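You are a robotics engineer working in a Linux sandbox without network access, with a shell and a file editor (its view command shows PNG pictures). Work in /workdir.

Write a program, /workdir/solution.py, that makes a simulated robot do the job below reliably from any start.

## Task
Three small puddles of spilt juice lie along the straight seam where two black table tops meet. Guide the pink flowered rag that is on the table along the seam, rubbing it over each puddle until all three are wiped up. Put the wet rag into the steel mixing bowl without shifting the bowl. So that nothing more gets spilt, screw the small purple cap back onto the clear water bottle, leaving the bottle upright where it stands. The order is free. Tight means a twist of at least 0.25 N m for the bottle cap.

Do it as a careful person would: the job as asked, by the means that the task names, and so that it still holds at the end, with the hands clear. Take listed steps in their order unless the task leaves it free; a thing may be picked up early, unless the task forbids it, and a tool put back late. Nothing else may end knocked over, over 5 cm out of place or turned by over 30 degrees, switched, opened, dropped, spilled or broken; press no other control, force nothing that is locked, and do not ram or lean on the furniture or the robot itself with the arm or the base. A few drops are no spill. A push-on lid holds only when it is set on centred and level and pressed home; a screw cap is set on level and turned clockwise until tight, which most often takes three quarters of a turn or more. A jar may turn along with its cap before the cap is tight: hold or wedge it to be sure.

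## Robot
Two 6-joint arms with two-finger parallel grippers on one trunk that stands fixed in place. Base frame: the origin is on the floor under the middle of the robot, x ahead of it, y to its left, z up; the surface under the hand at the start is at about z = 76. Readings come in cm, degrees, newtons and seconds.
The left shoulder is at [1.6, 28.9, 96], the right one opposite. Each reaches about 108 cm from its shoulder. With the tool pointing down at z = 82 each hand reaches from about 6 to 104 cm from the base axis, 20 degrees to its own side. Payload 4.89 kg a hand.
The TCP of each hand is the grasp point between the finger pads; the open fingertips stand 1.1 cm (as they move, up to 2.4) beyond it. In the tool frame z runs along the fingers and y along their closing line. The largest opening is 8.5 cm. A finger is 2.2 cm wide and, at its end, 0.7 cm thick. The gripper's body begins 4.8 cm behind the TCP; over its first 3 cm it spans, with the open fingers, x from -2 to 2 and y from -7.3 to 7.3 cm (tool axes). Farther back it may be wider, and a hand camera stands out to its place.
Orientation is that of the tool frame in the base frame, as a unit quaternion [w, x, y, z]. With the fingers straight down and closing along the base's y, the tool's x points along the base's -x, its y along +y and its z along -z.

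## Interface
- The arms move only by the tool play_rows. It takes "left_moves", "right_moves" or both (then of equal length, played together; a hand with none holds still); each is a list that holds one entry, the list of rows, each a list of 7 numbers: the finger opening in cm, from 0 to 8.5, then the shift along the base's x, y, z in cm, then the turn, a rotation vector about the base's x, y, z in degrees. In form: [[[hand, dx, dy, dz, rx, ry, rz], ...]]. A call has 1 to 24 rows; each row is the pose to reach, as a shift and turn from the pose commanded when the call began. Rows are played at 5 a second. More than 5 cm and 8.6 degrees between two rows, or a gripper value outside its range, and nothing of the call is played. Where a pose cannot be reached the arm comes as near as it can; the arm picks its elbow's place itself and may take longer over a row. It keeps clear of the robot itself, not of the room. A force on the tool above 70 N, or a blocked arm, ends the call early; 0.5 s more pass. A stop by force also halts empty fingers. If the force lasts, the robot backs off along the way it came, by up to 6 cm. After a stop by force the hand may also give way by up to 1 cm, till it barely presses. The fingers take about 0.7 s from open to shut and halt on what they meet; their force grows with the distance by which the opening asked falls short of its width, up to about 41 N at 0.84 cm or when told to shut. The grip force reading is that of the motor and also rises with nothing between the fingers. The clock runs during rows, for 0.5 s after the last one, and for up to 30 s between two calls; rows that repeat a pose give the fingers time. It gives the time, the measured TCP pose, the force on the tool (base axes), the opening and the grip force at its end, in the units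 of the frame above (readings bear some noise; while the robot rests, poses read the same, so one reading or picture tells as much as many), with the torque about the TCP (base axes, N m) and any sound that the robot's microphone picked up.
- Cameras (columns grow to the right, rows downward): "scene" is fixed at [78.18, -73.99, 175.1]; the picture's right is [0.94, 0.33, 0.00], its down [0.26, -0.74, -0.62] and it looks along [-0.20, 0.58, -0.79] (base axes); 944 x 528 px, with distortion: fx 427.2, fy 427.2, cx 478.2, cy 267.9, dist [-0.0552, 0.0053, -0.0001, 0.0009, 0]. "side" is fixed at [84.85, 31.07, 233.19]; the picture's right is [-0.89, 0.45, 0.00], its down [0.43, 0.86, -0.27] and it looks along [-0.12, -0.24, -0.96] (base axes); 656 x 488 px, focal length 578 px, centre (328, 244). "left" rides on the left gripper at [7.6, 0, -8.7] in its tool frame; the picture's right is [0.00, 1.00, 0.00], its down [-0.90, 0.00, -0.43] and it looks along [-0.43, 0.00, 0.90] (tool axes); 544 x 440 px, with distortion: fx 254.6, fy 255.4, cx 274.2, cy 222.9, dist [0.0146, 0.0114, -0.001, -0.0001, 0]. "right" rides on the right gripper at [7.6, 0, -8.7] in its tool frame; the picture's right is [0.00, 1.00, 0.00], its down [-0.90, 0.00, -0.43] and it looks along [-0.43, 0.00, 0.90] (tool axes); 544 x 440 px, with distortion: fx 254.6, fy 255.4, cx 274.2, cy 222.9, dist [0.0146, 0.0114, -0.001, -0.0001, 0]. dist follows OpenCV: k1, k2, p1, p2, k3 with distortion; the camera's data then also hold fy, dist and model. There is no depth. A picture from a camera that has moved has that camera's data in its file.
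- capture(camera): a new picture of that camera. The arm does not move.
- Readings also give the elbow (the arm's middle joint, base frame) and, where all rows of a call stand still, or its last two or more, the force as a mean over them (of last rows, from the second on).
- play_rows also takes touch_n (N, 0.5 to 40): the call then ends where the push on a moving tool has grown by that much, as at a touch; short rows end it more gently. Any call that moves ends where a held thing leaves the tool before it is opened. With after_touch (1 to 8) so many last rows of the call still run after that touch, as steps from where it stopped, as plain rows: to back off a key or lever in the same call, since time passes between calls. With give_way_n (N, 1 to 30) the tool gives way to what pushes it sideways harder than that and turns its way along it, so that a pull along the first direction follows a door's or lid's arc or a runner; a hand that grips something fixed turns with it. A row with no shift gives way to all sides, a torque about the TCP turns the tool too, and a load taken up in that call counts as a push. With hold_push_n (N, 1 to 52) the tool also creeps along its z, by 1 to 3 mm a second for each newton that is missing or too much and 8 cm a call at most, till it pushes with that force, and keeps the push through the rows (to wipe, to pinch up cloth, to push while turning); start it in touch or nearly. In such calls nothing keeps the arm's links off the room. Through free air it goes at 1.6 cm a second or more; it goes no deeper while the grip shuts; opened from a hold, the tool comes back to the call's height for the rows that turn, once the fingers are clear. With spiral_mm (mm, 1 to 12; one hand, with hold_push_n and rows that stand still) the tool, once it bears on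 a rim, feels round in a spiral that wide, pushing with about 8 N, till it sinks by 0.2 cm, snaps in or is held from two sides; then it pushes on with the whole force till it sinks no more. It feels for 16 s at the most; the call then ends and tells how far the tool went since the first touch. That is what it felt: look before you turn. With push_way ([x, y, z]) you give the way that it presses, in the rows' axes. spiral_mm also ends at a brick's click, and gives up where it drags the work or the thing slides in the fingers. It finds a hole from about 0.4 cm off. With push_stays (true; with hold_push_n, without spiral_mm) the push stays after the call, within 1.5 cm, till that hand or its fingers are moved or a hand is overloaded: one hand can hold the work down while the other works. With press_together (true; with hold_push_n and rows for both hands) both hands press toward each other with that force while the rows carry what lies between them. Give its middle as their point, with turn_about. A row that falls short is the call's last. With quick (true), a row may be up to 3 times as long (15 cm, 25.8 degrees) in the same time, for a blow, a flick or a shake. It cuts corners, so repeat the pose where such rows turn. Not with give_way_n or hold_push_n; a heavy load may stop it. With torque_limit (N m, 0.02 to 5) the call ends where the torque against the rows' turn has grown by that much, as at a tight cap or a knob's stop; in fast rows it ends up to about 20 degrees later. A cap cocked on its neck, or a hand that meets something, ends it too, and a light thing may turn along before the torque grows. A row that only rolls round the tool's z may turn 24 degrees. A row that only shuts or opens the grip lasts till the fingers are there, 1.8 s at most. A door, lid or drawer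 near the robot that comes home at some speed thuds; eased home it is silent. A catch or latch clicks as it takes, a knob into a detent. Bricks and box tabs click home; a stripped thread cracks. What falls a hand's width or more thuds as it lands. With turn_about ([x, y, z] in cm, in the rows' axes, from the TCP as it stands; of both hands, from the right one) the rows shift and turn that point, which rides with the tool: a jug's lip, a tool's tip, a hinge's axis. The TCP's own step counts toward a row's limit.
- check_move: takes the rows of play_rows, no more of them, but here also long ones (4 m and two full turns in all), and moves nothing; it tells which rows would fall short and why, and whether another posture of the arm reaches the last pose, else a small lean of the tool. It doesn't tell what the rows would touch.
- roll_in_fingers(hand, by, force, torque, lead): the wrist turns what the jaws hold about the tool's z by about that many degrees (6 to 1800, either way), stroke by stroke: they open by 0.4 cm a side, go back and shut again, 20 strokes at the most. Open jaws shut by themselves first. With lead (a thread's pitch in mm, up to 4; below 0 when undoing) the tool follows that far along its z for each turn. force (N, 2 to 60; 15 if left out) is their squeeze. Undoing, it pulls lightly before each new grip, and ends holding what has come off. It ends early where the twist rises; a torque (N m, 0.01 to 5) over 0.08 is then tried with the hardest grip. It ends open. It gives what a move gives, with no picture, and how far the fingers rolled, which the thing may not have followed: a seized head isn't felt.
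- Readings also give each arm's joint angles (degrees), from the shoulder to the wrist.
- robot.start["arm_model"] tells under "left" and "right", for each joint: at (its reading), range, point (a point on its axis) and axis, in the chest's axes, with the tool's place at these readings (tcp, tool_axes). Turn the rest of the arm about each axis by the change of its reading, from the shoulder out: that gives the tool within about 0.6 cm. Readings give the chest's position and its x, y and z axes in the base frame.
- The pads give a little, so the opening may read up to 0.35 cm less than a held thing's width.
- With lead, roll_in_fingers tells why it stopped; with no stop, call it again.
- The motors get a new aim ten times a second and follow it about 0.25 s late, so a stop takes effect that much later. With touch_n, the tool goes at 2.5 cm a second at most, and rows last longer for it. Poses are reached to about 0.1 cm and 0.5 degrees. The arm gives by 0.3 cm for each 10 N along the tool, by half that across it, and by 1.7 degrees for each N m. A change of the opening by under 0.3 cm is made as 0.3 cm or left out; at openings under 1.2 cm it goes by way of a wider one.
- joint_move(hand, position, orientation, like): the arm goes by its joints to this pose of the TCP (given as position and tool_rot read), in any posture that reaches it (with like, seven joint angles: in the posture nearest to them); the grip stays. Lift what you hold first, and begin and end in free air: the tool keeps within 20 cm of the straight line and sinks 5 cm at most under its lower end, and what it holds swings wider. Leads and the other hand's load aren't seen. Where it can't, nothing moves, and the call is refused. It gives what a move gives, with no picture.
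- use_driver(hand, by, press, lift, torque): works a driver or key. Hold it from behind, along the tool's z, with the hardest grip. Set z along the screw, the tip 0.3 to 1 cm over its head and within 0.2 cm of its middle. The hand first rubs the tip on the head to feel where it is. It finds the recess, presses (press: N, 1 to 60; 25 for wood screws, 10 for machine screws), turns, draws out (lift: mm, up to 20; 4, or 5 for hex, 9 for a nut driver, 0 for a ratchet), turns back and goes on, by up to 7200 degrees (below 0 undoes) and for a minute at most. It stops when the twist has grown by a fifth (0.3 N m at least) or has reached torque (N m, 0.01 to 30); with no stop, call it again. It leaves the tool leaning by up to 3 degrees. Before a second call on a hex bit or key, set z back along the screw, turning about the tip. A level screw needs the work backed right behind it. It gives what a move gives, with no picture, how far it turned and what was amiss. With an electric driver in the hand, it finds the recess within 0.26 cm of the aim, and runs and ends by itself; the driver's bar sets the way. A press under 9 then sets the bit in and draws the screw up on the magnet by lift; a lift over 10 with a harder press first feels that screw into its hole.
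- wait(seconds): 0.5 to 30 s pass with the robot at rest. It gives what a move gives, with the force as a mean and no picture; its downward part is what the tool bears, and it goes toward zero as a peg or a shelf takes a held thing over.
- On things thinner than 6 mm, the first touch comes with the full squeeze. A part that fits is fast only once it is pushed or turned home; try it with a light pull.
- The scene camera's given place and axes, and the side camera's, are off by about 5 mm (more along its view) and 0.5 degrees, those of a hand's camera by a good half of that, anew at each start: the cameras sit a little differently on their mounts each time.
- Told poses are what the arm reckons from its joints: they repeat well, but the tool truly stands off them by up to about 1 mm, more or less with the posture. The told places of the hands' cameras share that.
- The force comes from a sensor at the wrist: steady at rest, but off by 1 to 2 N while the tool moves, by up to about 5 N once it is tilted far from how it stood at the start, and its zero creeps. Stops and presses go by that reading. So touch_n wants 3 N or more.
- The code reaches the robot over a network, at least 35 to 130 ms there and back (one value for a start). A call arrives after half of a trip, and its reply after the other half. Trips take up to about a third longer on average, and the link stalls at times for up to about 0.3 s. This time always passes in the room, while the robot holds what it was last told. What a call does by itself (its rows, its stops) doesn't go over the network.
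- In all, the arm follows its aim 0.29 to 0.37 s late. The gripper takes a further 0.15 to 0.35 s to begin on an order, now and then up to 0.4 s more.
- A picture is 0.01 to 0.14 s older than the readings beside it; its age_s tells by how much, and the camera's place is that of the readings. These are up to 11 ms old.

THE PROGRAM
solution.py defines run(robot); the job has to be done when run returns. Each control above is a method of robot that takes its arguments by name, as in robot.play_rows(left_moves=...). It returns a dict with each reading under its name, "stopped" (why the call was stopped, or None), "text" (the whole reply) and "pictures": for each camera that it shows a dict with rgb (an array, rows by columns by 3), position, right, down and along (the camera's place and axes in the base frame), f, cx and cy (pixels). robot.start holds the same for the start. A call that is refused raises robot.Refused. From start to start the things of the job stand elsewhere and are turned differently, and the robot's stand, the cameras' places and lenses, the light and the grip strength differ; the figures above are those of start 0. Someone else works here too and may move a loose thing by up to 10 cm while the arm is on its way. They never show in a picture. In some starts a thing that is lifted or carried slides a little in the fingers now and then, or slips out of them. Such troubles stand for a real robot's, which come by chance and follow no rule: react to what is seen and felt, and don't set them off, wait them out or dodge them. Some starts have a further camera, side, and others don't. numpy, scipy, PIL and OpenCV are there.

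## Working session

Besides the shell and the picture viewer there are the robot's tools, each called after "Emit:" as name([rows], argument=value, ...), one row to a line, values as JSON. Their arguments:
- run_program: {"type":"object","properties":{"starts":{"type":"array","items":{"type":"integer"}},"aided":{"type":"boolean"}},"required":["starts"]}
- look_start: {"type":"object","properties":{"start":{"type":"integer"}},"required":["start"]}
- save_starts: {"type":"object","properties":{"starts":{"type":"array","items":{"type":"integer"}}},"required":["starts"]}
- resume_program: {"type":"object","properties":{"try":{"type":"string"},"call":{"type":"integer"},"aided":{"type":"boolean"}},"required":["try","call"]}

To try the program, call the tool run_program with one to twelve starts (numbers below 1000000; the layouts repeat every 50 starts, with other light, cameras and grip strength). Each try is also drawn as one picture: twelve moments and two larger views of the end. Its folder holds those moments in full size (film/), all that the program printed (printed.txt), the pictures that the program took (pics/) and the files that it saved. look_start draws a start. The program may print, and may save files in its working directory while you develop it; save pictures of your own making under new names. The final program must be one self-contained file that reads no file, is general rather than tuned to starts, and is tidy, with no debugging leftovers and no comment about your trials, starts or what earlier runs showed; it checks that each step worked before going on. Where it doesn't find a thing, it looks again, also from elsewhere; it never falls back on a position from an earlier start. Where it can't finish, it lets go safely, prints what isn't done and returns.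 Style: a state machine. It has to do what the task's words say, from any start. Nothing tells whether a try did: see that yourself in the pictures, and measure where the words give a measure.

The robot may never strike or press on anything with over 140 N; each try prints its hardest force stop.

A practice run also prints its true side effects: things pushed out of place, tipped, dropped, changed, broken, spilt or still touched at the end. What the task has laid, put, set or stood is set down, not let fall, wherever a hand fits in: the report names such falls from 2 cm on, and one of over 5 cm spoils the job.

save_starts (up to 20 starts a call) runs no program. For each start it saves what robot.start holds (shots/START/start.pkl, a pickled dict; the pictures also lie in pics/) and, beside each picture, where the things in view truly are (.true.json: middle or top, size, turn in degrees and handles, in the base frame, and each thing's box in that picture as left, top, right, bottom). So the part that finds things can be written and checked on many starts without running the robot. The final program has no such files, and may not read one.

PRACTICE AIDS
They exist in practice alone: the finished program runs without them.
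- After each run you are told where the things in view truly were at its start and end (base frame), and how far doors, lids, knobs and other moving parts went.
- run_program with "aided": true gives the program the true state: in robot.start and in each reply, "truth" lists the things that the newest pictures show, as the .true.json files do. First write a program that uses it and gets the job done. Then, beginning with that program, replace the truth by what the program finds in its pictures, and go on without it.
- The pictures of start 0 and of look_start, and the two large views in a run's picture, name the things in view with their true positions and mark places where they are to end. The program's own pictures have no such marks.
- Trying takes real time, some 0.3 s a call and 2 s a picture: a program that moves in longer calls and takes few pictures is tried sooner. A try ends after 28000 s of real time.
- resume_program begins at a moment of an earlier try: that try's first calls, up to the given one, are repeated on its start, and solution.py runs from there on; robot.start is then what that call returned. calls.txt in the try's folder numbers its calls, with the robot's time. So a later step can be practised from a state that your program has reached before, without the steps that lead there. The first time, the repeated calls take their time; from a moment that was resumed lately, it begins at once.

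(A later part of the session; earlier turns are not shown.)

```bash
cd /workdir && wc -l dev/src/*.py && cat dev/build.sh && cat dev/src/a_head.py dev/src/b_vision.py
```

```text
   64 dev/src/a_head.py
  253 dev/src/b_vision.py
  142 dev/src/c_fit.py
  238 dev/src/d_arm.py
  703 dev/src/e_job.py
   34 dev/src/z_debug.py
 1434 total
#!/bin/bash
# usage: build.sh clean | build.sh debug [extra.py]
cd /workdir/dev
if [ "$1" = clean ]; then cat src/[a-e]_*.py | grep -v '^ *DEBUG(' > ../solution.py
else cat src/[a-e]_*.py src/z_debug.py > ../solution.py
 [ -n "$2" ] && cat "$2" >> ../solution.py
 cat >> ../solution.py <<'F'
def run(robot):
    j = Job(_Spy(robot))
    if 'PREPARE' in globals(): PREPARE(j)
    j.run()
F
fi
python3 -c "import ast;ast.parse(open('../solution.py').read())" && wc -l ../solution.py
"""Wipe up three puddles with the rag, put the rag into the bowl and screw the cap onto the bottle.

Lengths are in cm, angles in degrees, forces in N and twists in N m, all in the robot's base frame.
"""
import collections
import enum
import itertools

import cv2
import numpy as np
from scipy.optimize import least_squares
from scipy.spatial.distance import cdist
from scipy.spatial.transform import Rotation

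TABLE = 76.0
WORK_AREA = (25.0, 115.0, -85.0, 75.0)  # least and most x, least and most y
MID_TABLE = (40.0, 100.0, -70.0, 50.0)

# Sizes of the things; heights are measured from the table.
CAP_RADIUS, CAP_HEIGHT = 1.52, 1.4
BOWL_RADIUS, BOWL_HEIGHT = 12.75, 12.4
BUCKET_RADIUS, BUCKET_HEIGHT = 14.3, 27.0
BOTTLE_RADIUS, BOTTLE_HEIGHT = 3.25, 23.5
BAND_FOOT, LABEL_FOOT, LABEL_TOP = 7.8, 9.5, 14.7
SEAT_DEPTH = 0.8     # how far the cap sinks over the neck before it rests on the thread
FINGERTIPS = 2.3     # how far the nearly shut fingers reach beyond the TCP


def unit(vector):
    return np.asarray(vector, float) / np.linalg.norm(vector)


def at(xy, z):
    return np.array([xy[0], xy[1], z], float)


def heading(degrees):
    """Level unit vectors with the given bearings."""
    angle = np.radians(degrees)
    return np.stack([np.cos(angle), np.sin(angle), np.zeros_like(angle)], -1)


def around(xy, half):
    return xy[0] - half, xy[0] + half, xy[1] - half, xy[1] + half


def grid(area, cell, z):
    xs, ys = np.meshgrid(np.arange(area[0], area[1], cell), np.arange(area[2], area[3], cell))
    return np.dstack([xs, ys, np.full_like(xs, z)])


def disc(radius):
    size = 2 * int(round(radius)) + 1
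    return cv2.getStructuringElement(cv2.MORPH_ELLIPSE, (size, size))


class Stuck(Exception):
    """A part of the job can't be finished."""


class Slipped(Exception):
    """The fingers have lost what they held."""


# ---------------------------------------------------------------- seeing

class View:
    """A picture with its camera. Its tones (purple, warm, light) are relative to the table top's."""

    def __init__(self, picture):
        self.origin = np.array(picture["position"], float)
        self.axes = np.array([picture[key] for key in ("right", "down", "along")], float)
        self.focal = np.array([picture["f"], picture.get("fy", picture["f"])], float)
        self.centre = np.array([picture["cx"], picture["cy"]], float)
        self.lens = np.zeros(5) if picture.get("dist") is None else np.array(picture["dist"], float)
        self.rgb = cv2.GaussianBlur(picture["rgb"].astype(np.float32), (0, 0), 0.6)
        red, green, blue = cv2.split(np.log(self.rgb + 8))
        self.tones = np.dstack([(red + blue) / 2 - green, red - blue, (red + green + blue) / 3])
        top = self.sample(grid(MID_TABLE, 1.0, TABLE)).reshape(-1, 3)
        top = top[(abs(top[:, 0]) < 0.1) & (abs(top[:, 1]) < 0.3) & (abs(top[:, 2] - 4.4) < 0.55)]
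        self.tones -= np.median(top, 0) if len(top) > 100 else np.float32([0, 0, 4.4])

    def project(self, points):
        local = (np.asarray(points, float) - self.origin) @ self.axes.T
        depth = np.maximum(local[..., 2], 1e-6)
        x, y = local[..., 0] / depth, local[..., 1] / depth
        r2 = np.minimum(x * x + y * y, 3.0)
        k1, k2, p1, p2, k3 = self.lens
        gain = 1 + r2 * (k1 + r2 * (k2 + r2 * k3))
        bent = np.stack([x * gain + 2 * p1 * x * y + p2 * (r2 + 2 * x * x),
                         y * gain + 2 * p2 * x * y + p1 * (r2 + 2 * y * y)], -1)
        return np.where((r2 < 3.0)[..., None], bent * self.focal + self.centre, -1000.0)

    def pixels(self, places, image=None):
        """The tones (or another image's values) at a 2-D array of pixel places; NaN off the picture."""
        image = self.tones if image is None else image
        return cv2.remap(image, places.astype(np.float32), None, cv2.INTER_LINEAR,
                         borderMode=cv2.BORDER_CONSTANT, borderValue=(np.nan,) * 4)

    def sample(self, points):
        return self.pixels(self.project(points))

    def sharpness(self, xy):
        """Pixels per cm at a place on the table."""
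        return self.focal[0] / np.linalg.norm(at(xy, TABLE) - self.origin)


def is_juice(tones):
    purple, warm, light = np.moveaxis(tones, -1, 0)
    return (warm > 0.4) & (purple > -0.2) & (purple < 0.04) & (light > 0.05)


def is_purple(tones):
    """Which cells of a grid are clearly purple or, as glare washes a flat face out, paler but joined to such."""
    purple, warm, light = np.moveaxis(tones, -1, 0)
    clear = (purple > 0.17 - 0.07 * np.clip(light / 0.6, 0, 1)) & (warm > -0.5) & (warm < 0.25)
    pale = (purple > 0.085) & (warm > -0.5) & (warm < 0.1) & (light > -0.5)
    _, labels = cv2.connectedComponents((clear | pale).astype(np.uint8))
    return np.isin(labels, labels[clear])


def is_pink(tones):
    purple, warm, light = np.moveaxis(tones, -1, 0)
    return (purple > 0.07) & (purple < 0.55) & (warm > -0.05) & (warm < 0.85) & (light > 0.15)


def is_vivid(tones):
    """The rag's tones in the bowl: they are darker there, but stronger than any that the steel mirrors."""
    return (tones[..., 0] > 0.07) & (tones[..., 0] + 0.35 * tones[..., 1] > 0.25)


def is_red(tones):
    return (tones[..., 0] > 0.55) & (tones[..., 1] > 1.0)


def patches(mask, points):
    """Yield each connected patch of a mask over a grid as (its cells, middle, area, length / width)."""
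    cell = points[0, 1, 0] - points[0, 0, 0]
    count, labels, stats, _ = cv2.connectedComponentsWithStats(mask.astype(np.uint8))
    for label in range(1, count):
        area = stats[label, cv2.CC_STAT_AREA] * cell ** 2
        if area > 2.0:
            cells = labels == label
            xy = points[cells][:, :2]
            narrow, long = np.linalg.eigvalsh(np.cov(xy.T)) + cell ** 2 / 12
            yield cells, xy.mean(0), area, np.sqrt(long / narrow)


def agree(sightings, within):
    """Merge (place, weight) sightings that lie close together; the best supported come first."""
    groups = []
    for place, weight in sorted(sightings, key=lambda sighting: -sighting[1]):
        near = [group for group in groups if np.linalg.norm(group[0][0] - place) < within]
        if near:
            near[0].append((place, weight))
        else:
            groups.append([(place, weight)])
    merged = [(np.average([p for p, _ in group], 0, [w ** 2 for _, w in group]), sum(w for _, w in group))
              for group in groups]
    return sorted(merged, key=lambda sighting: -sighting[1])


def find_puddles(views):
    """The middles of three juice-coloured patches in a row, the nearest first, or None."""
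    points = grid(WORK_AREA, 0.33, TABLE)
    sightings = []
    for view in views:
        tones = view.sample(points)
        juice = is_juice(tones)
        glint = (tones[..., 2] > 0.6) & (abs(tones[..., 0]) < 0.08)
        wet = cv2.morphologyEx((juice | glint).astype(np.uint8), cv2.MORPH_OPEN, disc(2))
        for cells, middle, area, stretch in patches(wet, points):
            if 5 < area < 45 and stretch < 2 and juice[cells].mean() > 0.15:
                sightings.append((middle, juice[cells].mean() * min(view.sharpness(middle), 6)))
    best, most = None, 0
    for trio in itertools.combinations(agree(sightings, 3.0)[:8], 3):
        row = np.array([place for place, _ in trio])
        _, spread, ways = np.linalg.svd(row - row.mean(0))
        row = row[np.argsort(row @ ways[0] * np.sign(ways[0, 0]))]
        gaps = np.linalg.norm(np.diff(row, axis=0), axis=1)
        support = sum(weight for _, weight in trio)
        if spread[1] < 1.5 and 4 < gaps.min() and gaps.max() < 22 and support > most:
            best, most = row, support
    return best


def rag_patches(view):
    """Yield the pink patches that may be the rag as (middle, area, points, their distance from the hem)."""
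    points = grid(WORK_AREA, 0.5, TABLE + 1.5)
    tones = view.sample(points)
    cloth = cv2.morphologyEx(is_pink(tones).astype(np.uint8), cv2.MORPH_CLOSE, disc(3))
    cloth = cv2.morphologyEx(cloth, cv2.MORPH_OPEN, disc(3))
    for cells, middle, area, stretch in patches(cloth, points):
        purple, warm, _ = tones[cells].T
        violet, salmon = np.mean((purple > 0.22) & (warm < 0.35)), np.mean((purple < 0.22) & (warm > 0.25))
        if 35 < area < 700 and stretch < 3.5 and violet > 0.1 and salmon > 0.05:
            outline = cv2.findContours(cells.astype(np.uint8), cv2.RETR_EXTERNAL, cv2.CHAIN_APPROX_SIMPLE)[0]
            solid = cv2.fillPoly(np.zeros(cells.shape, np.uint8), outline, 1)
            inset = cv2.distanceTransform(solid, cv2.DIST_L2, 5) * 0.5
            yield middle, area, points[solid > 0], inset[solid > 0]


def find_rag(views):
    """The middle of the rag, or None."""
    found = agree([(middle, np.sqrt(area)) for view in views for middle, area, _, _ in rag_patches(view)], 9.0)
    return found[0][0] if found else None


def rag_grips(view):
    """Places well within the rag's hem, those near its middle first."""
    seen = list(rag_patches(view))
    if not seen:
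        return []
    middle, _, points, inset = max(seen, key=lambda patch: patch[1])
    inner = points[inset >= min(3.0, inset.max()), :2]
    return list(inner[np.argsort(np.linalg.norm(inner - middle, axis=1))][::25])


def best_cell(scores, points):
    row, column = np.unravel_index(np.argmax(scores), scores.shape)
    return points[row, column, :2], scores[row, column]


def ring_kernel(inner, outer, cell):
    reach = np.arange(-int(outer / cell) - 1, int(outer / cell) + 2) * cell
    radius = np.hypot(*np.meshgrid(reach, reach))
    kernel = ((radius >= inner) & (radius <= outer)).astype(np.float32)
    return kernel / kernel.sum()


def find_bowl(views):
    """The middle of the bowl, from its rim, a thin bright circle, or None."""
    cell = 0.4
    points = grid(WORK_AREA, cell, TABLE + BOWL_HEIGHT)
    shares = []
    for view in views:
        tones = view.sample(points)
        steel = (abs(tones[..., 0]) < 0.15) & (abs(tones[..., 1]) < 0.45)
        ridge = cv2.morphologyEx(np.nan_to_num(tones[..., 2], nan=5.0), cv2.MORPH_TOPHAT, disc(3))
        line = cv2.dilate((np.clip(ridge / 0.25, 0, 1) * steel).astype(np.float32), disc(1))
        on, inside, outside = (cv2.filter2D(line, -1, ring_kernel(radius - 0.3, radius + 0.3, cell),
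                                            borderType=cv2.BORDER_CONSTANT)
                               for radius in BOWL_RADIUS + np.array([0, -2.0, 2.0]))
        shares.append(on - (inside + outside) / 2)
    place, _ = best_cell(sum(cv2.GaussianBlur(share, (0, 0), 2) for share in shares), points)
    near = np.linalg.norm(points[..., :2] - place, axis=-1) < 2.5
    sightings = [best_cell(share * near, points) for share in shares]
    sightings = [(xy, share * view.sharpness(xy)) for (xy, share), view in zip(sightings, views) if share > 0.3]
    return agree(sightings, 5.0)[0][0] if sightings else None


def find_bucket(views):
    """The middle of the big red bucket, from the edge of its lid, or None."""
    points = grid(WORK_AREA, 0.5, TABLE + BUCKET_HEIGHT - 0.7)
    score = 0
    for view in views:
        tones = view.sample(points)
        red = is_red(tones).astype(np.float32)
        other = np.isfinite(tones[..., 0]).astype(np.float32) - red
        lid, edge, beyond = (cv2.filter2D(image, -1, ring_kernel(inner, outer, 0.5), borderType=cv2.BORDER_CONSTANT)
                             for image, inner, outer in ((red - 3 * other, 0, BUCKET_RADIUS),
                                                         (red, BUCKET_RADIUS - 2, BUCKET_RADIUS),
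                                                         (red, BUCKET_RADIUS, BUCKET_RADIUS + 2)))
        score = score + np.maximum(edge - beyond + 0.3 * lid, 0)
    place, best = best_cell(score, points)
    return place if best > 0.5 else None


def cap_sightings(view):
    """Yield each small, round, lone purple patch on the table as (place, weight)."""
    points = grid(WORK_AREA, 0.25, TABLE + 0.6 * CAP_HEIGHT)
    tones = view.sample(points)
    coloured = (tones[..., 0] > 0.12) & ((tones[..., 1] < 0.1) | is_pink(tones))
    for cells, middle, area, stretch in patches(is_purple(tones), points):
        _, warm, light = np.median(tones[cells], 0)
        if 3.5 < area < 25 and stretch < 2.6 and warm < 0.08 and light > -0.8:
            beside = abs(np.linalg.norm(points[..., :2] - middle, axis=-1) - 3.7) < 0.7
            if coloured[beside].mean() < 0.2:
                yield middle, min(view.sharpness(middle), 8) / stretch


def find_caps(views):
    """The places on the table where the cap may lie, the likeliest first."""
    return [place for place, _ in agree([sighting for view in views for sighting in cap_sightings(view)], 3.0)]


def label_scores(view, points):
    """How much a bottle standing at each point would match: a purple band below a cream label."""
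    towards = np.degrees(np.arctan2(view.origin[1] - points[..., 1], view.origin[0] - points[..., 0]))

    def share(test, heights, sides=(-40, 0, 40), radius=BOTTLE_RADIUS):
        return np.mean([test(view.sample(points + radius * heading(towards + side) + [0, 0, height]))
                        for height, side in itertools.product(heights, sides)], 0)

    def cream(tones):
        purple, warm, light = np.moveaxis(tones, -1, 0)
        return (abs(purple) < 0.12) & (warm > 0.1) & (warm < 0.65) & (light > 0.1)

    band = share(lambda t: np.clip(np.nan_to_num(t[..., 0]) / 0.2, 0, 1) * (t[..., 1] < 0.45), [BAND_FOOT + 0.7])
    label = share(cream, np.linspace(LABEL_FOOT + 1, LABEL_TOP - 0.8, 4))
    clear = share(lambda t: (abs(t[..., 0]) < 0.12) & (t[..., 1] < 0.25), [BAND_FOOT - 2.5, BAND_FOOT - 5])
    flowered = share(is_pink, [BAND_FOOT, LABEL_FOOT + 2, LABEL_TOP], (-90, 90), BOTTLE_RADIUS + 2)
    return band * label * clear * (flowered < 0.3)


def find_bottle(views, ruled_out=()):
    """The place where the bottle stands, or None."""
    points = grid(WORK_AREA, 0.5, TABLE)
    allowed = np.all([np.linalg.norm(points[..., :2] - place, axis=-1) > 4 for place in ruled_out], 0)
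    scores = [(label_scores(view, points) * allowed).astype(np.float32) for view in views]
    place, _ = best_cell(sum(cv2.GaussianBlur(cv2.dilate(score, disc(2)), (0, 0), 1.5) for score in scores), points)
    near = np.linalg.norm(points[..., :2] - place, axis=-1) < 3.0
    sightings = [best_cell(cv2.GaussianBlur(score, (0, 0), 0.7) * near, points) for score in scores]
    sightings = [(xy, score * view.sharpness(xy)) for (xy, score), view in zip(sightings, views) if score > 0.2]
    return agree(sightings, 6.0)[0][0] if sightings else None
```

```bash
cd /workdir && cat dev/src/c_fit.py dev/src/d_arm.py
```

```text
def label_outline(view, circle):
    """Pixel places and outward normals along the two flanks and the near top edge of a label (x, y, radius)."""
    xy, radius = circle[:2], circle[2]
    to_camera = view.origin[:2] - xy
    towards = np.degrees(np.arctan2(to_camera[1], to_camera[0]))
    graze = np.degrees(np.arccos(min(radius / np.linalg.norm(to_camera), 0.9)))
    up = np.array([0, 0, 1.0])
    flank = np.linspace(LABEL_FOOT + 0.7, LABEL_TOP - 2.0, 10)
    heights = np.r_[flank, flank, np.full(40, LABEL_TOP)]
    radial = heading(towards + graze * np.r_[-np.ones(10), np.ones(10), np.linspace(-0.7, 0.7, 40)])
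    on_top = (heights == LABEL_TOP)[:, None]
    along, outward = np.where(on_top, np.cross(up, radial), up), np.where(on_top, up, radial)
    points = at(xy, TABLE) + radius * radial + np.outer(heights, up)
    places = view.project(points)
    normals = (view.project(points + 0.01 * along) - places)[:, ::-1] * [1, -1]
    normals *= np.sign(np.sum(normals * (view.project(points + 0.01 * outward) - places), 1))[:, None]
    return places, normals / (np.linalg.norm(normals, axis=1, keepdims=True) + 1e-12)


def steepest_falls(view, image, places, normals, reach):
    """Where an image falls most steeply along each normal, within so many pixels of its place."""
    steps = np.arange(-reach - 0.5, reach + 0.51, 0.125)
    profiles = np.nan_to_num(view.pixels(places[:, None] + steps[:, None] * normals[:, None], image))
    falls = np.maximum(profiles[:, :-8] - profiles[:, 8:], 0)
    steps = steps[4:-4]
    weights = falls ** 2 * (abs(steps - steps[falls.argmax(1)][:, None]) <= 1.25) + 1e-9
    return places + normals * (weights @ steps / weights.sum(1))[:, None]


def fit_bottle(view, near):
    """The bottle's axis from the edges of its label in a close view, or None where they don't fit."""
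    creamy = view.rgb @ np.float32([0.3, 1.0, -0.9])

    def contrast(circle):
        outline, outward = label_outline(view, circle)
        inside, outside = view.pixels(np.array([outline - 2 * outward, outline + 2 * outward]), creamy)
        return min(edge.mean() for edge in np.split(np.nan_to_num(np.clip(inside - outside, -15, 15)), [10, 20]))

    def misfit(circle):
        return np.sum((label_outline(view, circle)[0] - edges) * normals, 1)

    circle = max(grid(around(near, 3), 0.2, BOTTLE_RADIUS).reshape(-1, 3), key=contrast)
    bounds = circle - [1.5, 1.5, 0.2], circle + [1.5, 1.5, 0.2]
    for reach in (5.0, 2.5, 2.0):
        places, normals = label_outline(view, circle)
        edges = steepest_falls(view, creamy, places, normals, reach)
        circle = least_squares(misfit, circle, loss="soft_l1", f_scale=0.2, bounds=bounds).x
    DEBUG("   label", circle, np.mean(abs(misfit(circle)) < 0.5), contrast(circle))
    return circle[:2] if np.mean(abs(misfit(circle)) < 0.5) > 0.5 and contrast(circle) > 8 else None


def fit_held_cap(view, position, rotation):
    """The middle of the cap's mouth in the tool frame, from the cap's outline between the fingers, or None."""
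    bluish = view.rgb[..., 2] - view.rgb[..., 1]
    bearings = np.r_[np.linspace(-50, 50, 30), np.linspace(130, 230, 30)]
    depths = np.outer(np.repeat([0, -CAP_HEIGHT], 30), [0, 0, 1])

    def outline(mouth, wider=0.0):
        return view.project(position + (mouth + (CAP_RADIUS + wider) * heading(bearings) + depths) @ rotation.T)

    def misfit(mouth):
        return np.sum((outline(mouth) - edges) * normals, 1)

    def contrast(mouth):
        inside, outside = (view.pixels(outline(mouth, wider)[None], bluish) for wider in (-0.15, 0.15))
        return np.nan_to_num(np.clip(inside - outside, -20, 20).mean())

    mouth = max((np.array([x, y, z]) for x in np.arange(-1.2, 1.3, 0.2) for y in np.arange(-0.75, 0.8, 0.25)
                 for z in np.arange(0.8, 3.7, 0.2)), key=contrast)
    if contrast(mouth) < 8:
        return None
    for reach in (3.0, 2.0):
        places = outline(mouth)
        normals = np.gradient(places.reshape(2, 30, 2), axis=1).reshape(-1, 2)[:, ::-1] * [1, -1]
        normals *= (np.sign(np.sum(normals * (outline(mouth, 0.1) - places), 1)) / np.hypot(*normals.T))[:, None]
        edges = steepest_falls(view, bluish, places, normals, reach)
        mouth = least_squares(misfit, mouth, loss="soft_l1", f_scale=0.3).x
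    return mouth if np.median(abs(misfit(mouth))) < 0.6 else None


def quarter_turns(view, cap):
    """How far the cap is from lying on its mouth: on edge it looks narrow, on its top it shows a bright ring."""
    points = grid(around(cap, 2.6), 0.05, TABLE + CAP_HEIGHT)
    _, sides, _ = cv2.minAreaRect(points[is_purple(view.sample(points))][:, :2].astype(np.float32))
    middles = grid(around(cap, 0.6), 0.04, TABLE + CAP_HEIGHT).reshape(-1, 1, 3)
    ring, inside = (view.sample(middles + radius * heading(np.arange(0, 360, 10)))[..., 2]
                    for radius in (CAP_RADIUS - 0.08, CAP_RADIUS - 0.35))
    brighter = np.percentile(np.nan_to_num(ring - inside), 35, axis=1).max()
    DEBUG("upturned", np.round(sides, 2), round(float(brighter), 2))
    return 1 if min(sides) < 1.8 * CAP_RADIUS else 2 if brighter > 0.17 else 0


def wears_cap(view, bottle):
    """Whether a view from above shows the cap on the bottle's neck."""
    purple = is_purple(view.sample(grid(around(bottle, 3), 0.1, TABLE + BOTTLE_HEIGHT + 0.5)))
    DEBUG("wears cap", purple.sum() * 0.1 ** 2)
    return purple.sum() * 0.1 ** 2 > 3.5


def bare_table(view, points):
    """Which points of a grid show nothing but table top."""
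    tones = view.sample(points)
    light = np.nan_to_num(tones[..., 2]).astype(np.float32)
    even = abs(light - cv2.GaussianBlur(light, (0, 0), 4)) < 0.2
    return even & (abs(tones[..., 0]) < 0.08) & (abs(tones[..., 1]) < 0.25) & (abs(tones[..., 2]) < 0.6)


def juice_left(view, puddles):
    """The area of juice in a strip where the puddles lay, or None where the rag or anything else hides it."""
    middle, way = (puddles[0] + puddles[-1]) / 2, unit(puddles[-1] - puddles[0])
    half = np.linalg.norm(puddles[-1] - middle) + 4
    along, across = np.meshgrid(np.arange(-half - 8, half + 8, 0.2), np.arange(-12, 12, 0.2))
    xy = middle + along[..., None] * way + across[..., None] * [-way[1], way[0]]
    tones = view.sample(np.dstack([xy, np.full_like(along, TABLE)]))
    rag = cv2.dilate(cv2.morphologyEx(is_pink(tones).astype(np.uint8), cv2.MORPH_OPEN, disc(3)), disc(11))
    strip = (abs(along) < half) & (abs(across) < 4)
    plain = strip & (abs(tones[..., 0] + 0.05) < 0.2) & (rag == 0)
    if plain[strip & (abs(across) < 2.5)].mean() < 0.97:
        return None
    warm = tones[..., 1] - np.median(tones[..., 1][plain])
    glint = cv2.morphologyEx(np.nan_to_num(tones[..., 2]).astype(np.float32), cv2.MORPH_TOPHAT, disc(15))
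    strong, faint = (cv2.morphologyEx((plain & wet).astype(np.uint8), cv2.MORPH_OPEN, disc(radius))
                     for wet, radius in (((warm > 0.5) | (glint > 0.6), 2), (warm > 0.25, 4)))
    return (strong | faint).sum() * 0.2 ** 2


def rag_in_bowl(view, bowl):
    """The place nearest to the middle of the bowl's bottom that the rag covers, or None."""
    points = grid(around(bowl, 8), 0.3, TABLE + 2)
    cloth = cv2.morphologyEx(is_vivid(view.sample(points)).astype(np.uint8), cv2.MORPH_CLOSE, disc(3))
    nearness = 5.5 - np.linalg.norm(points[..., :2] - bowl, axis=-1)
    place, score = best_cell(cv2.erode(cloth, disc(5)) * nearness, points)
    DEBUG("rag in bowl", place - bowl, score)
    return place if score > 0 else None


def rag_over_rim(view, bowl):
    """Whether cloth hangs out over the bowl's rim."""
    spokes = np.multiply.outer(BOWL_RADIUS + np.linspace(-2, 1.5, 12), heading(np.arange(0, 360, 2)))
    return is_vivid(view.sample(at(bowl, TABLE + BOWL_HEIGHT) + spokes)).all(0).sum() > 2


# ---------------------------------------------------------------- moving

def turn(vector):
    return Rotation.from_rotvec(vector, degrees=True).as_matrix()


def turn_between(start, end):
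    return Rotation.from_matrix(end @ start.T).as_rotvec(degrees=True)


def pointing(yaw, lean=0.0):
    """The tool pointing down, turned by yaw, its fingers leaning away from the camera's side."""
    return turn([0, 0, yaw]) @ turn([0, -lean, 0]) @ np.diag([-1.0, 1.0, -1.0])


def yaw_of(rotation):
    return np.degrees(np.arctan2(-rotation[1, 0], -rotation[0, 0]))


def part_way(start, end, part, bow):
    """A pose on a way between two others that bows aside, turning the way round that keeps the wrist off its stops."""
    swing = np.array([0, 0, yaw_of(end[1]) - yaw_of(start[1])])
    lean = turn_between(np.eye(3), (turn(swing) @ start[1]).T @ end[1])
    place = start[0] + part * (end[0] - start[0]) + 2 * min(part, 1 - part) * bow
    return place, turn(part * swing) @ start[1] @ turn(part * lean)


def on_table(place, tool):
    """Where the TCP is when the half open fingers touch the table on either side of a place."""
    return at(place - 1.1 * tool[:2, 2], TABLE + np.abs(tool[2]) @ [1.1, 0, 2.05])


def drawn_back(place, tool, height):
    """Where the TCP is at a height over a place, a leaning hand keeping back from whatever overhangs that place."""
    return at(place[:2] - 12 * tool[:2, 2], TABLE + height)


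# An upright round thing, whose foot is narrower than its top by the taper.
Obstacle = collections.namedtuple("Obstacle", "place radius height taper", defaults=[0.0])


class Linkage:
    """An arm's geometry: which poses it reaches, and how near its links then come to things."""

    # Balls (x, y, z, radius in the tool frame) that cover the fingers, the knuckles and the camera.
    HAND = np.array([[0, 2.5, 0.8, 1.6], [0, -2.5, 0.8, 1.6], [0, 5, -5.5, 2.1], [0, -5, -5.5, 2.1],
                     [7.6, 0, -10, 3.2]])

    def __init__(self, start, side):
        model = start["arm_model"][side]
        chest, origin = np.array(start["chest axes"], float).T, np.array(start["chest position"], float)
        real = np.linalg.norm(model["axis"], axis=1) > 0.5
        self.home, self.limits = np.array(model["at"])[real], np.array(model["range"])[real]
        self.points = np.array(model["point"])[real] @ chest.T + origin
        self.axes = np.array([unit(chest @ axis) for axis in np.array(model["axis"])[real]])
        self.tcp, self.tool = chest @ model["tcp"] + origin, chest @ np.array(model["tool_axes"]).T
        self.base = self.points[0, :2]
        self.rest = at(self.base + [32, 0], TABLE + 48), pointing(0)
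        self.neighbour = None   # the balls that cover the other arm at its rest

    def chain(self, angles):
        rotation, shift, points, axes = np.eye(3), np.zeros(3), [], []
        for point, axis, step in zip(self.points, self.axes, turn(self.axes * (angles - self.home)[:, None])):
            points.append(rotation @ point + shift)
            axes.append(rotation @ axis)
            shift, rotation = shift + rotation @ (point - step @ point), rotation @ step
        return rotation @ self.tcp + shift, rotation @ self.tool, np.array(points), np.array(axes)

    def joints(self, position, rotation):
        """The joints' places with the tool at a pose, or None where the arm would have to stretch out fully."""
        angles = self.home.astype(float)
        for _ in range(80):
            tcp, tool, points, axes = self.chain(angles)
            error = np.r_[position - tcp, 30 * np.radians(turn_between(tool, rotation))]
            if np.linalg.norm(error) < 0.01:
                return points if angles[2] > 9 else None
            slopes = np.r_[np.cross(axes, tcp - points).T, 30 * axes.T]
            step = np.degrees(np.linalg.solve(slopes.T @ slopes + 0.5 * np.eye(6), slopes.T @ error))
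            angles = np.clip(angles + step * min(1, 20 / abs(step).max()), *self.limits.T)
        return None

    def balls(self, position, rotation):
        """Balls (x, y, z, radius) that cover the links and then the hand, or None for a pose out of reach."""
        joints = self.joints(position, rotation)
        if joints is None:
            return None
        _, shoulder, elbow, wrist, bend, _ = joints
        side, back = unit(bend - wrist), -rotation[:, 2]
        links = [(shoulder, elbow + 13 * side, 5.0), (elbow + 2 * side, elbow + 14 * side, 5.5), (elbow, wrist, 3.8),
                 (wrist - 2 * side, bend, 4.0), (bend, position + 24 * back, 4.0),
                 (position + 26 * back, position + 10 * back, 4.0)]
        return np.vstack([np.c_[np.linspace(start, end, 20), np.full(20, radius)] for start, end, radius in links]
                         + [np.c_[position + self.HAND[:, :3] @ rotation.T, self.HAND[:, 3]]])

    def clearance(self, position, rotation, obstacles):
        """The least gap to the obstacles, the other arm and (of the links) the table; -inf out of reach."""
        balls = self.balls(position, rotation)
        if balls is None:
            return -np.inf
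        apart = cdist(balls[:, :3], self.neighbour[:, :3]) - balls[:, 3:] - self.neighbour[:, 3]
        least = min(apart.min() - 3.0, balls[:100, 2].min() - 5.5 - TABLE)
        for place, radius, height, taper in obstacles:
            above = balls[:, 2] - TABLE - height
            girth = radius - taper * (np.minimum(above, 0) / height) ** 2
            beside = np.linalg.norm(balls[:, :2] - place, axis=1) - girth
            gaps = np.hypot(np.maximum(beside, 0), np.maximum(above, 0)) + np.minimum(np.maximum(beside, above), 0)
            least = min(least, np.min(gaps - balls[:, 3]))
        return least

    def within_reach(self, position, rotation):
        """The pose itself or, failing that, one that leans outward and at last lies nearer to the arm."""
        outward = at(unit(position[:2] - self.base), 0)
        for lean in (0, 1, 2, 4, 7, 10, 15, 20):
            leaning = turn(lean * np.cross(outward, [0, 0, 1])) @ rotation
            if self.joints(position, leaning) is not None:
                return position, leaning
        for nearer in range(3, 60, 3):
            if self.joints(position - nearer * outward, leaning) is not None:
                return position - nearer * outward, leaning
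        raise Stuck("a place is out of the arm's reach")


Load = collections.namedtuple("Load", "least_width position rotation")


class Arm:
    """One arm's readings and moves. Both arms share the newest reading."""

    def __init__(self, robot, side, reading):
        self.robot, self.side, self.reading = robot, side, reading
        self.linkage = Linkage(robot.start, side)
        self.opening = min(self.width, 8.5)
        self.load = None

    def read(self, name):
        return np.array(self.reading[f"{self.side}_{name}"], float)

    @property
    def position(self):
        return self.read("position")

    @property
    def rotation(self):
        return Rotation.from_quat(np.roll(self.read("tool_rot"), -1)).as_matrix()

    @property
    def yaw(self):
        return yaw_of(self.rotation)

    @property
    def width(self):
        return float(self.read("width"))

    @property
    def fingertips(self):
        return self.position + FINGERTIPS * self.rotation[:, 2]

    def play(self, shift=(0, 0, 0), rotate=(0, 0, 0), rows=1, **options):
        """Shift and turn the tool evenly over so many rows; True unless the move was stopped."""
        step = np.r_[shift, rotate] / rows
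        for done in range(0, rows, 24):
            moves = [[float(self.opening), *(step * row).tolist()] for row in range(1, min(24, rows - done) + 1)]
            self.reading.update(self.robot.play_rows(**{f"{self.side}_moves": [moves]}, **options))
            if self.load and self.width < self.load.least_width:
                self.load = None
                raise Slipped
            if self.reading["stopped"]:
                return False
        return True

    def move(self, position, rotation=None, step=4.5, **options):
        shift = position - self.position
        rotate = np.zeros(3) if rotation is None else turn_between(self.rotation, rotation)
        rows = int(max(np.linalg.norm(shift) / step, np.linalg.norm(rotate) / 8)) + 1
        return self.play(shift, rotate, rows, **options)

    def fly(self, position, rotation, step=4.5):
        """Move through free air to a pose, or to the nearest one within reach, and make sure of arriving."""
        start, (position, rotation) = (self.position, self.rotation), self.linkage.within_reach(position, rotation)
        for _ in range(3):
            if self.move(position, rotation, step) or "held thing" not in self.reading["stopped"]:
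                break
            self.play(rows=3)
        if np.linalg.norm(position - self.position) > 3 or np.linalg.norm(turn_between(self.rotation, rotation)) > 15:
            self.move(*start, step)
            raise Stuck(f"the {self.side} arm is held up")

    def rise(self, height, step=4.5):
        self.fly(self.position + [0, 0, height], self.rotation, step)

    def grip(self, opening):
        self.opening, self.load = opening, None
        self.play(rows=4)

    def hold(self, least_width, most_width):
        """True if the shut fingers hold something of such a width; from then on a slip is noticed."""
        if least_width < self.width < most_width:
            self.load = Load(least_width, self.position, self.rotation)
        return self.load is not None

    def push(self, force, rows=5):
        self.play(rows=rows, hold_push_n=force)

    def feel(self, position, step):
        """Move gently toward a place; True if the tool met something on the way."""
        return not self.move(position, step=step, touch_n=3)

    def settle(self, position, rotation, within=0.04):
        """Correct the pose, which small moves reach only in jerks, until it is within a tolerance."""
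        for _ in range(7):
            tilted = np.linalg.norm(turn_between(self.rotation, rotation)) > 0.8
            miss = position - self.position
            if not tilted and np.linalg.norm(miss[:2]) < within and abs(miss[2]) < 0.12:
                break
            self.move(position, rotation if tilted else None)

    def travel(self, position, rotation, obstacles, step, lowest):
        """Go up, across and down to a pose, as low as the obstacles allow and, if need be, nearer to the shoulder."""
        start, goal = (self.position, self.rotation), self.linkage.within_reach(position, rotation)
        inward = at(unit(self.linkage.base - (start[0] + goal[0])[:2] / 2), 0)
        heights = [TABLE + height for height in (6, 11, 18, 27, 32, 38, 45) if height >= lowest]
        routes = []
        for bow, height in itertools.product((0, 20), heights):
            first, last = (self.linkage.within_reach(at(place, height), tool) if place[2] < height - 1
                           else (place, tool) for place, tool in (start, goal))
            gaps = np.array([self.linkage.clearance(*part_way(first, last, part, bow * inward), obstacles)
                             for part in np.linspace(0.06, 0.94, 12)])
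            gap = gaps[np.isfinite(gaps)].min(initial=3.0) - np.isinf(gaps).sum()
            straight = not bow and abs(yaw_of(last[1]) - yaw_of(first[1])) < 120
            routes.append((gap, [first, first if straight else part_way(first, last, 0.5, bow * inward), last, goal]))
            if gap > 2.5:
                break
        DEBUG("routes", [round(float(route[0]), 1) for route in routes])
        for place, tool in max(routes, key=lambda route: route[0])[1]:
            if np.linalg.norm(place - self.position) > 0.3 or np.linalg.norm(turn_between(self.rotation, tool)) > 2:
                self.fly(place, tool, step)
```

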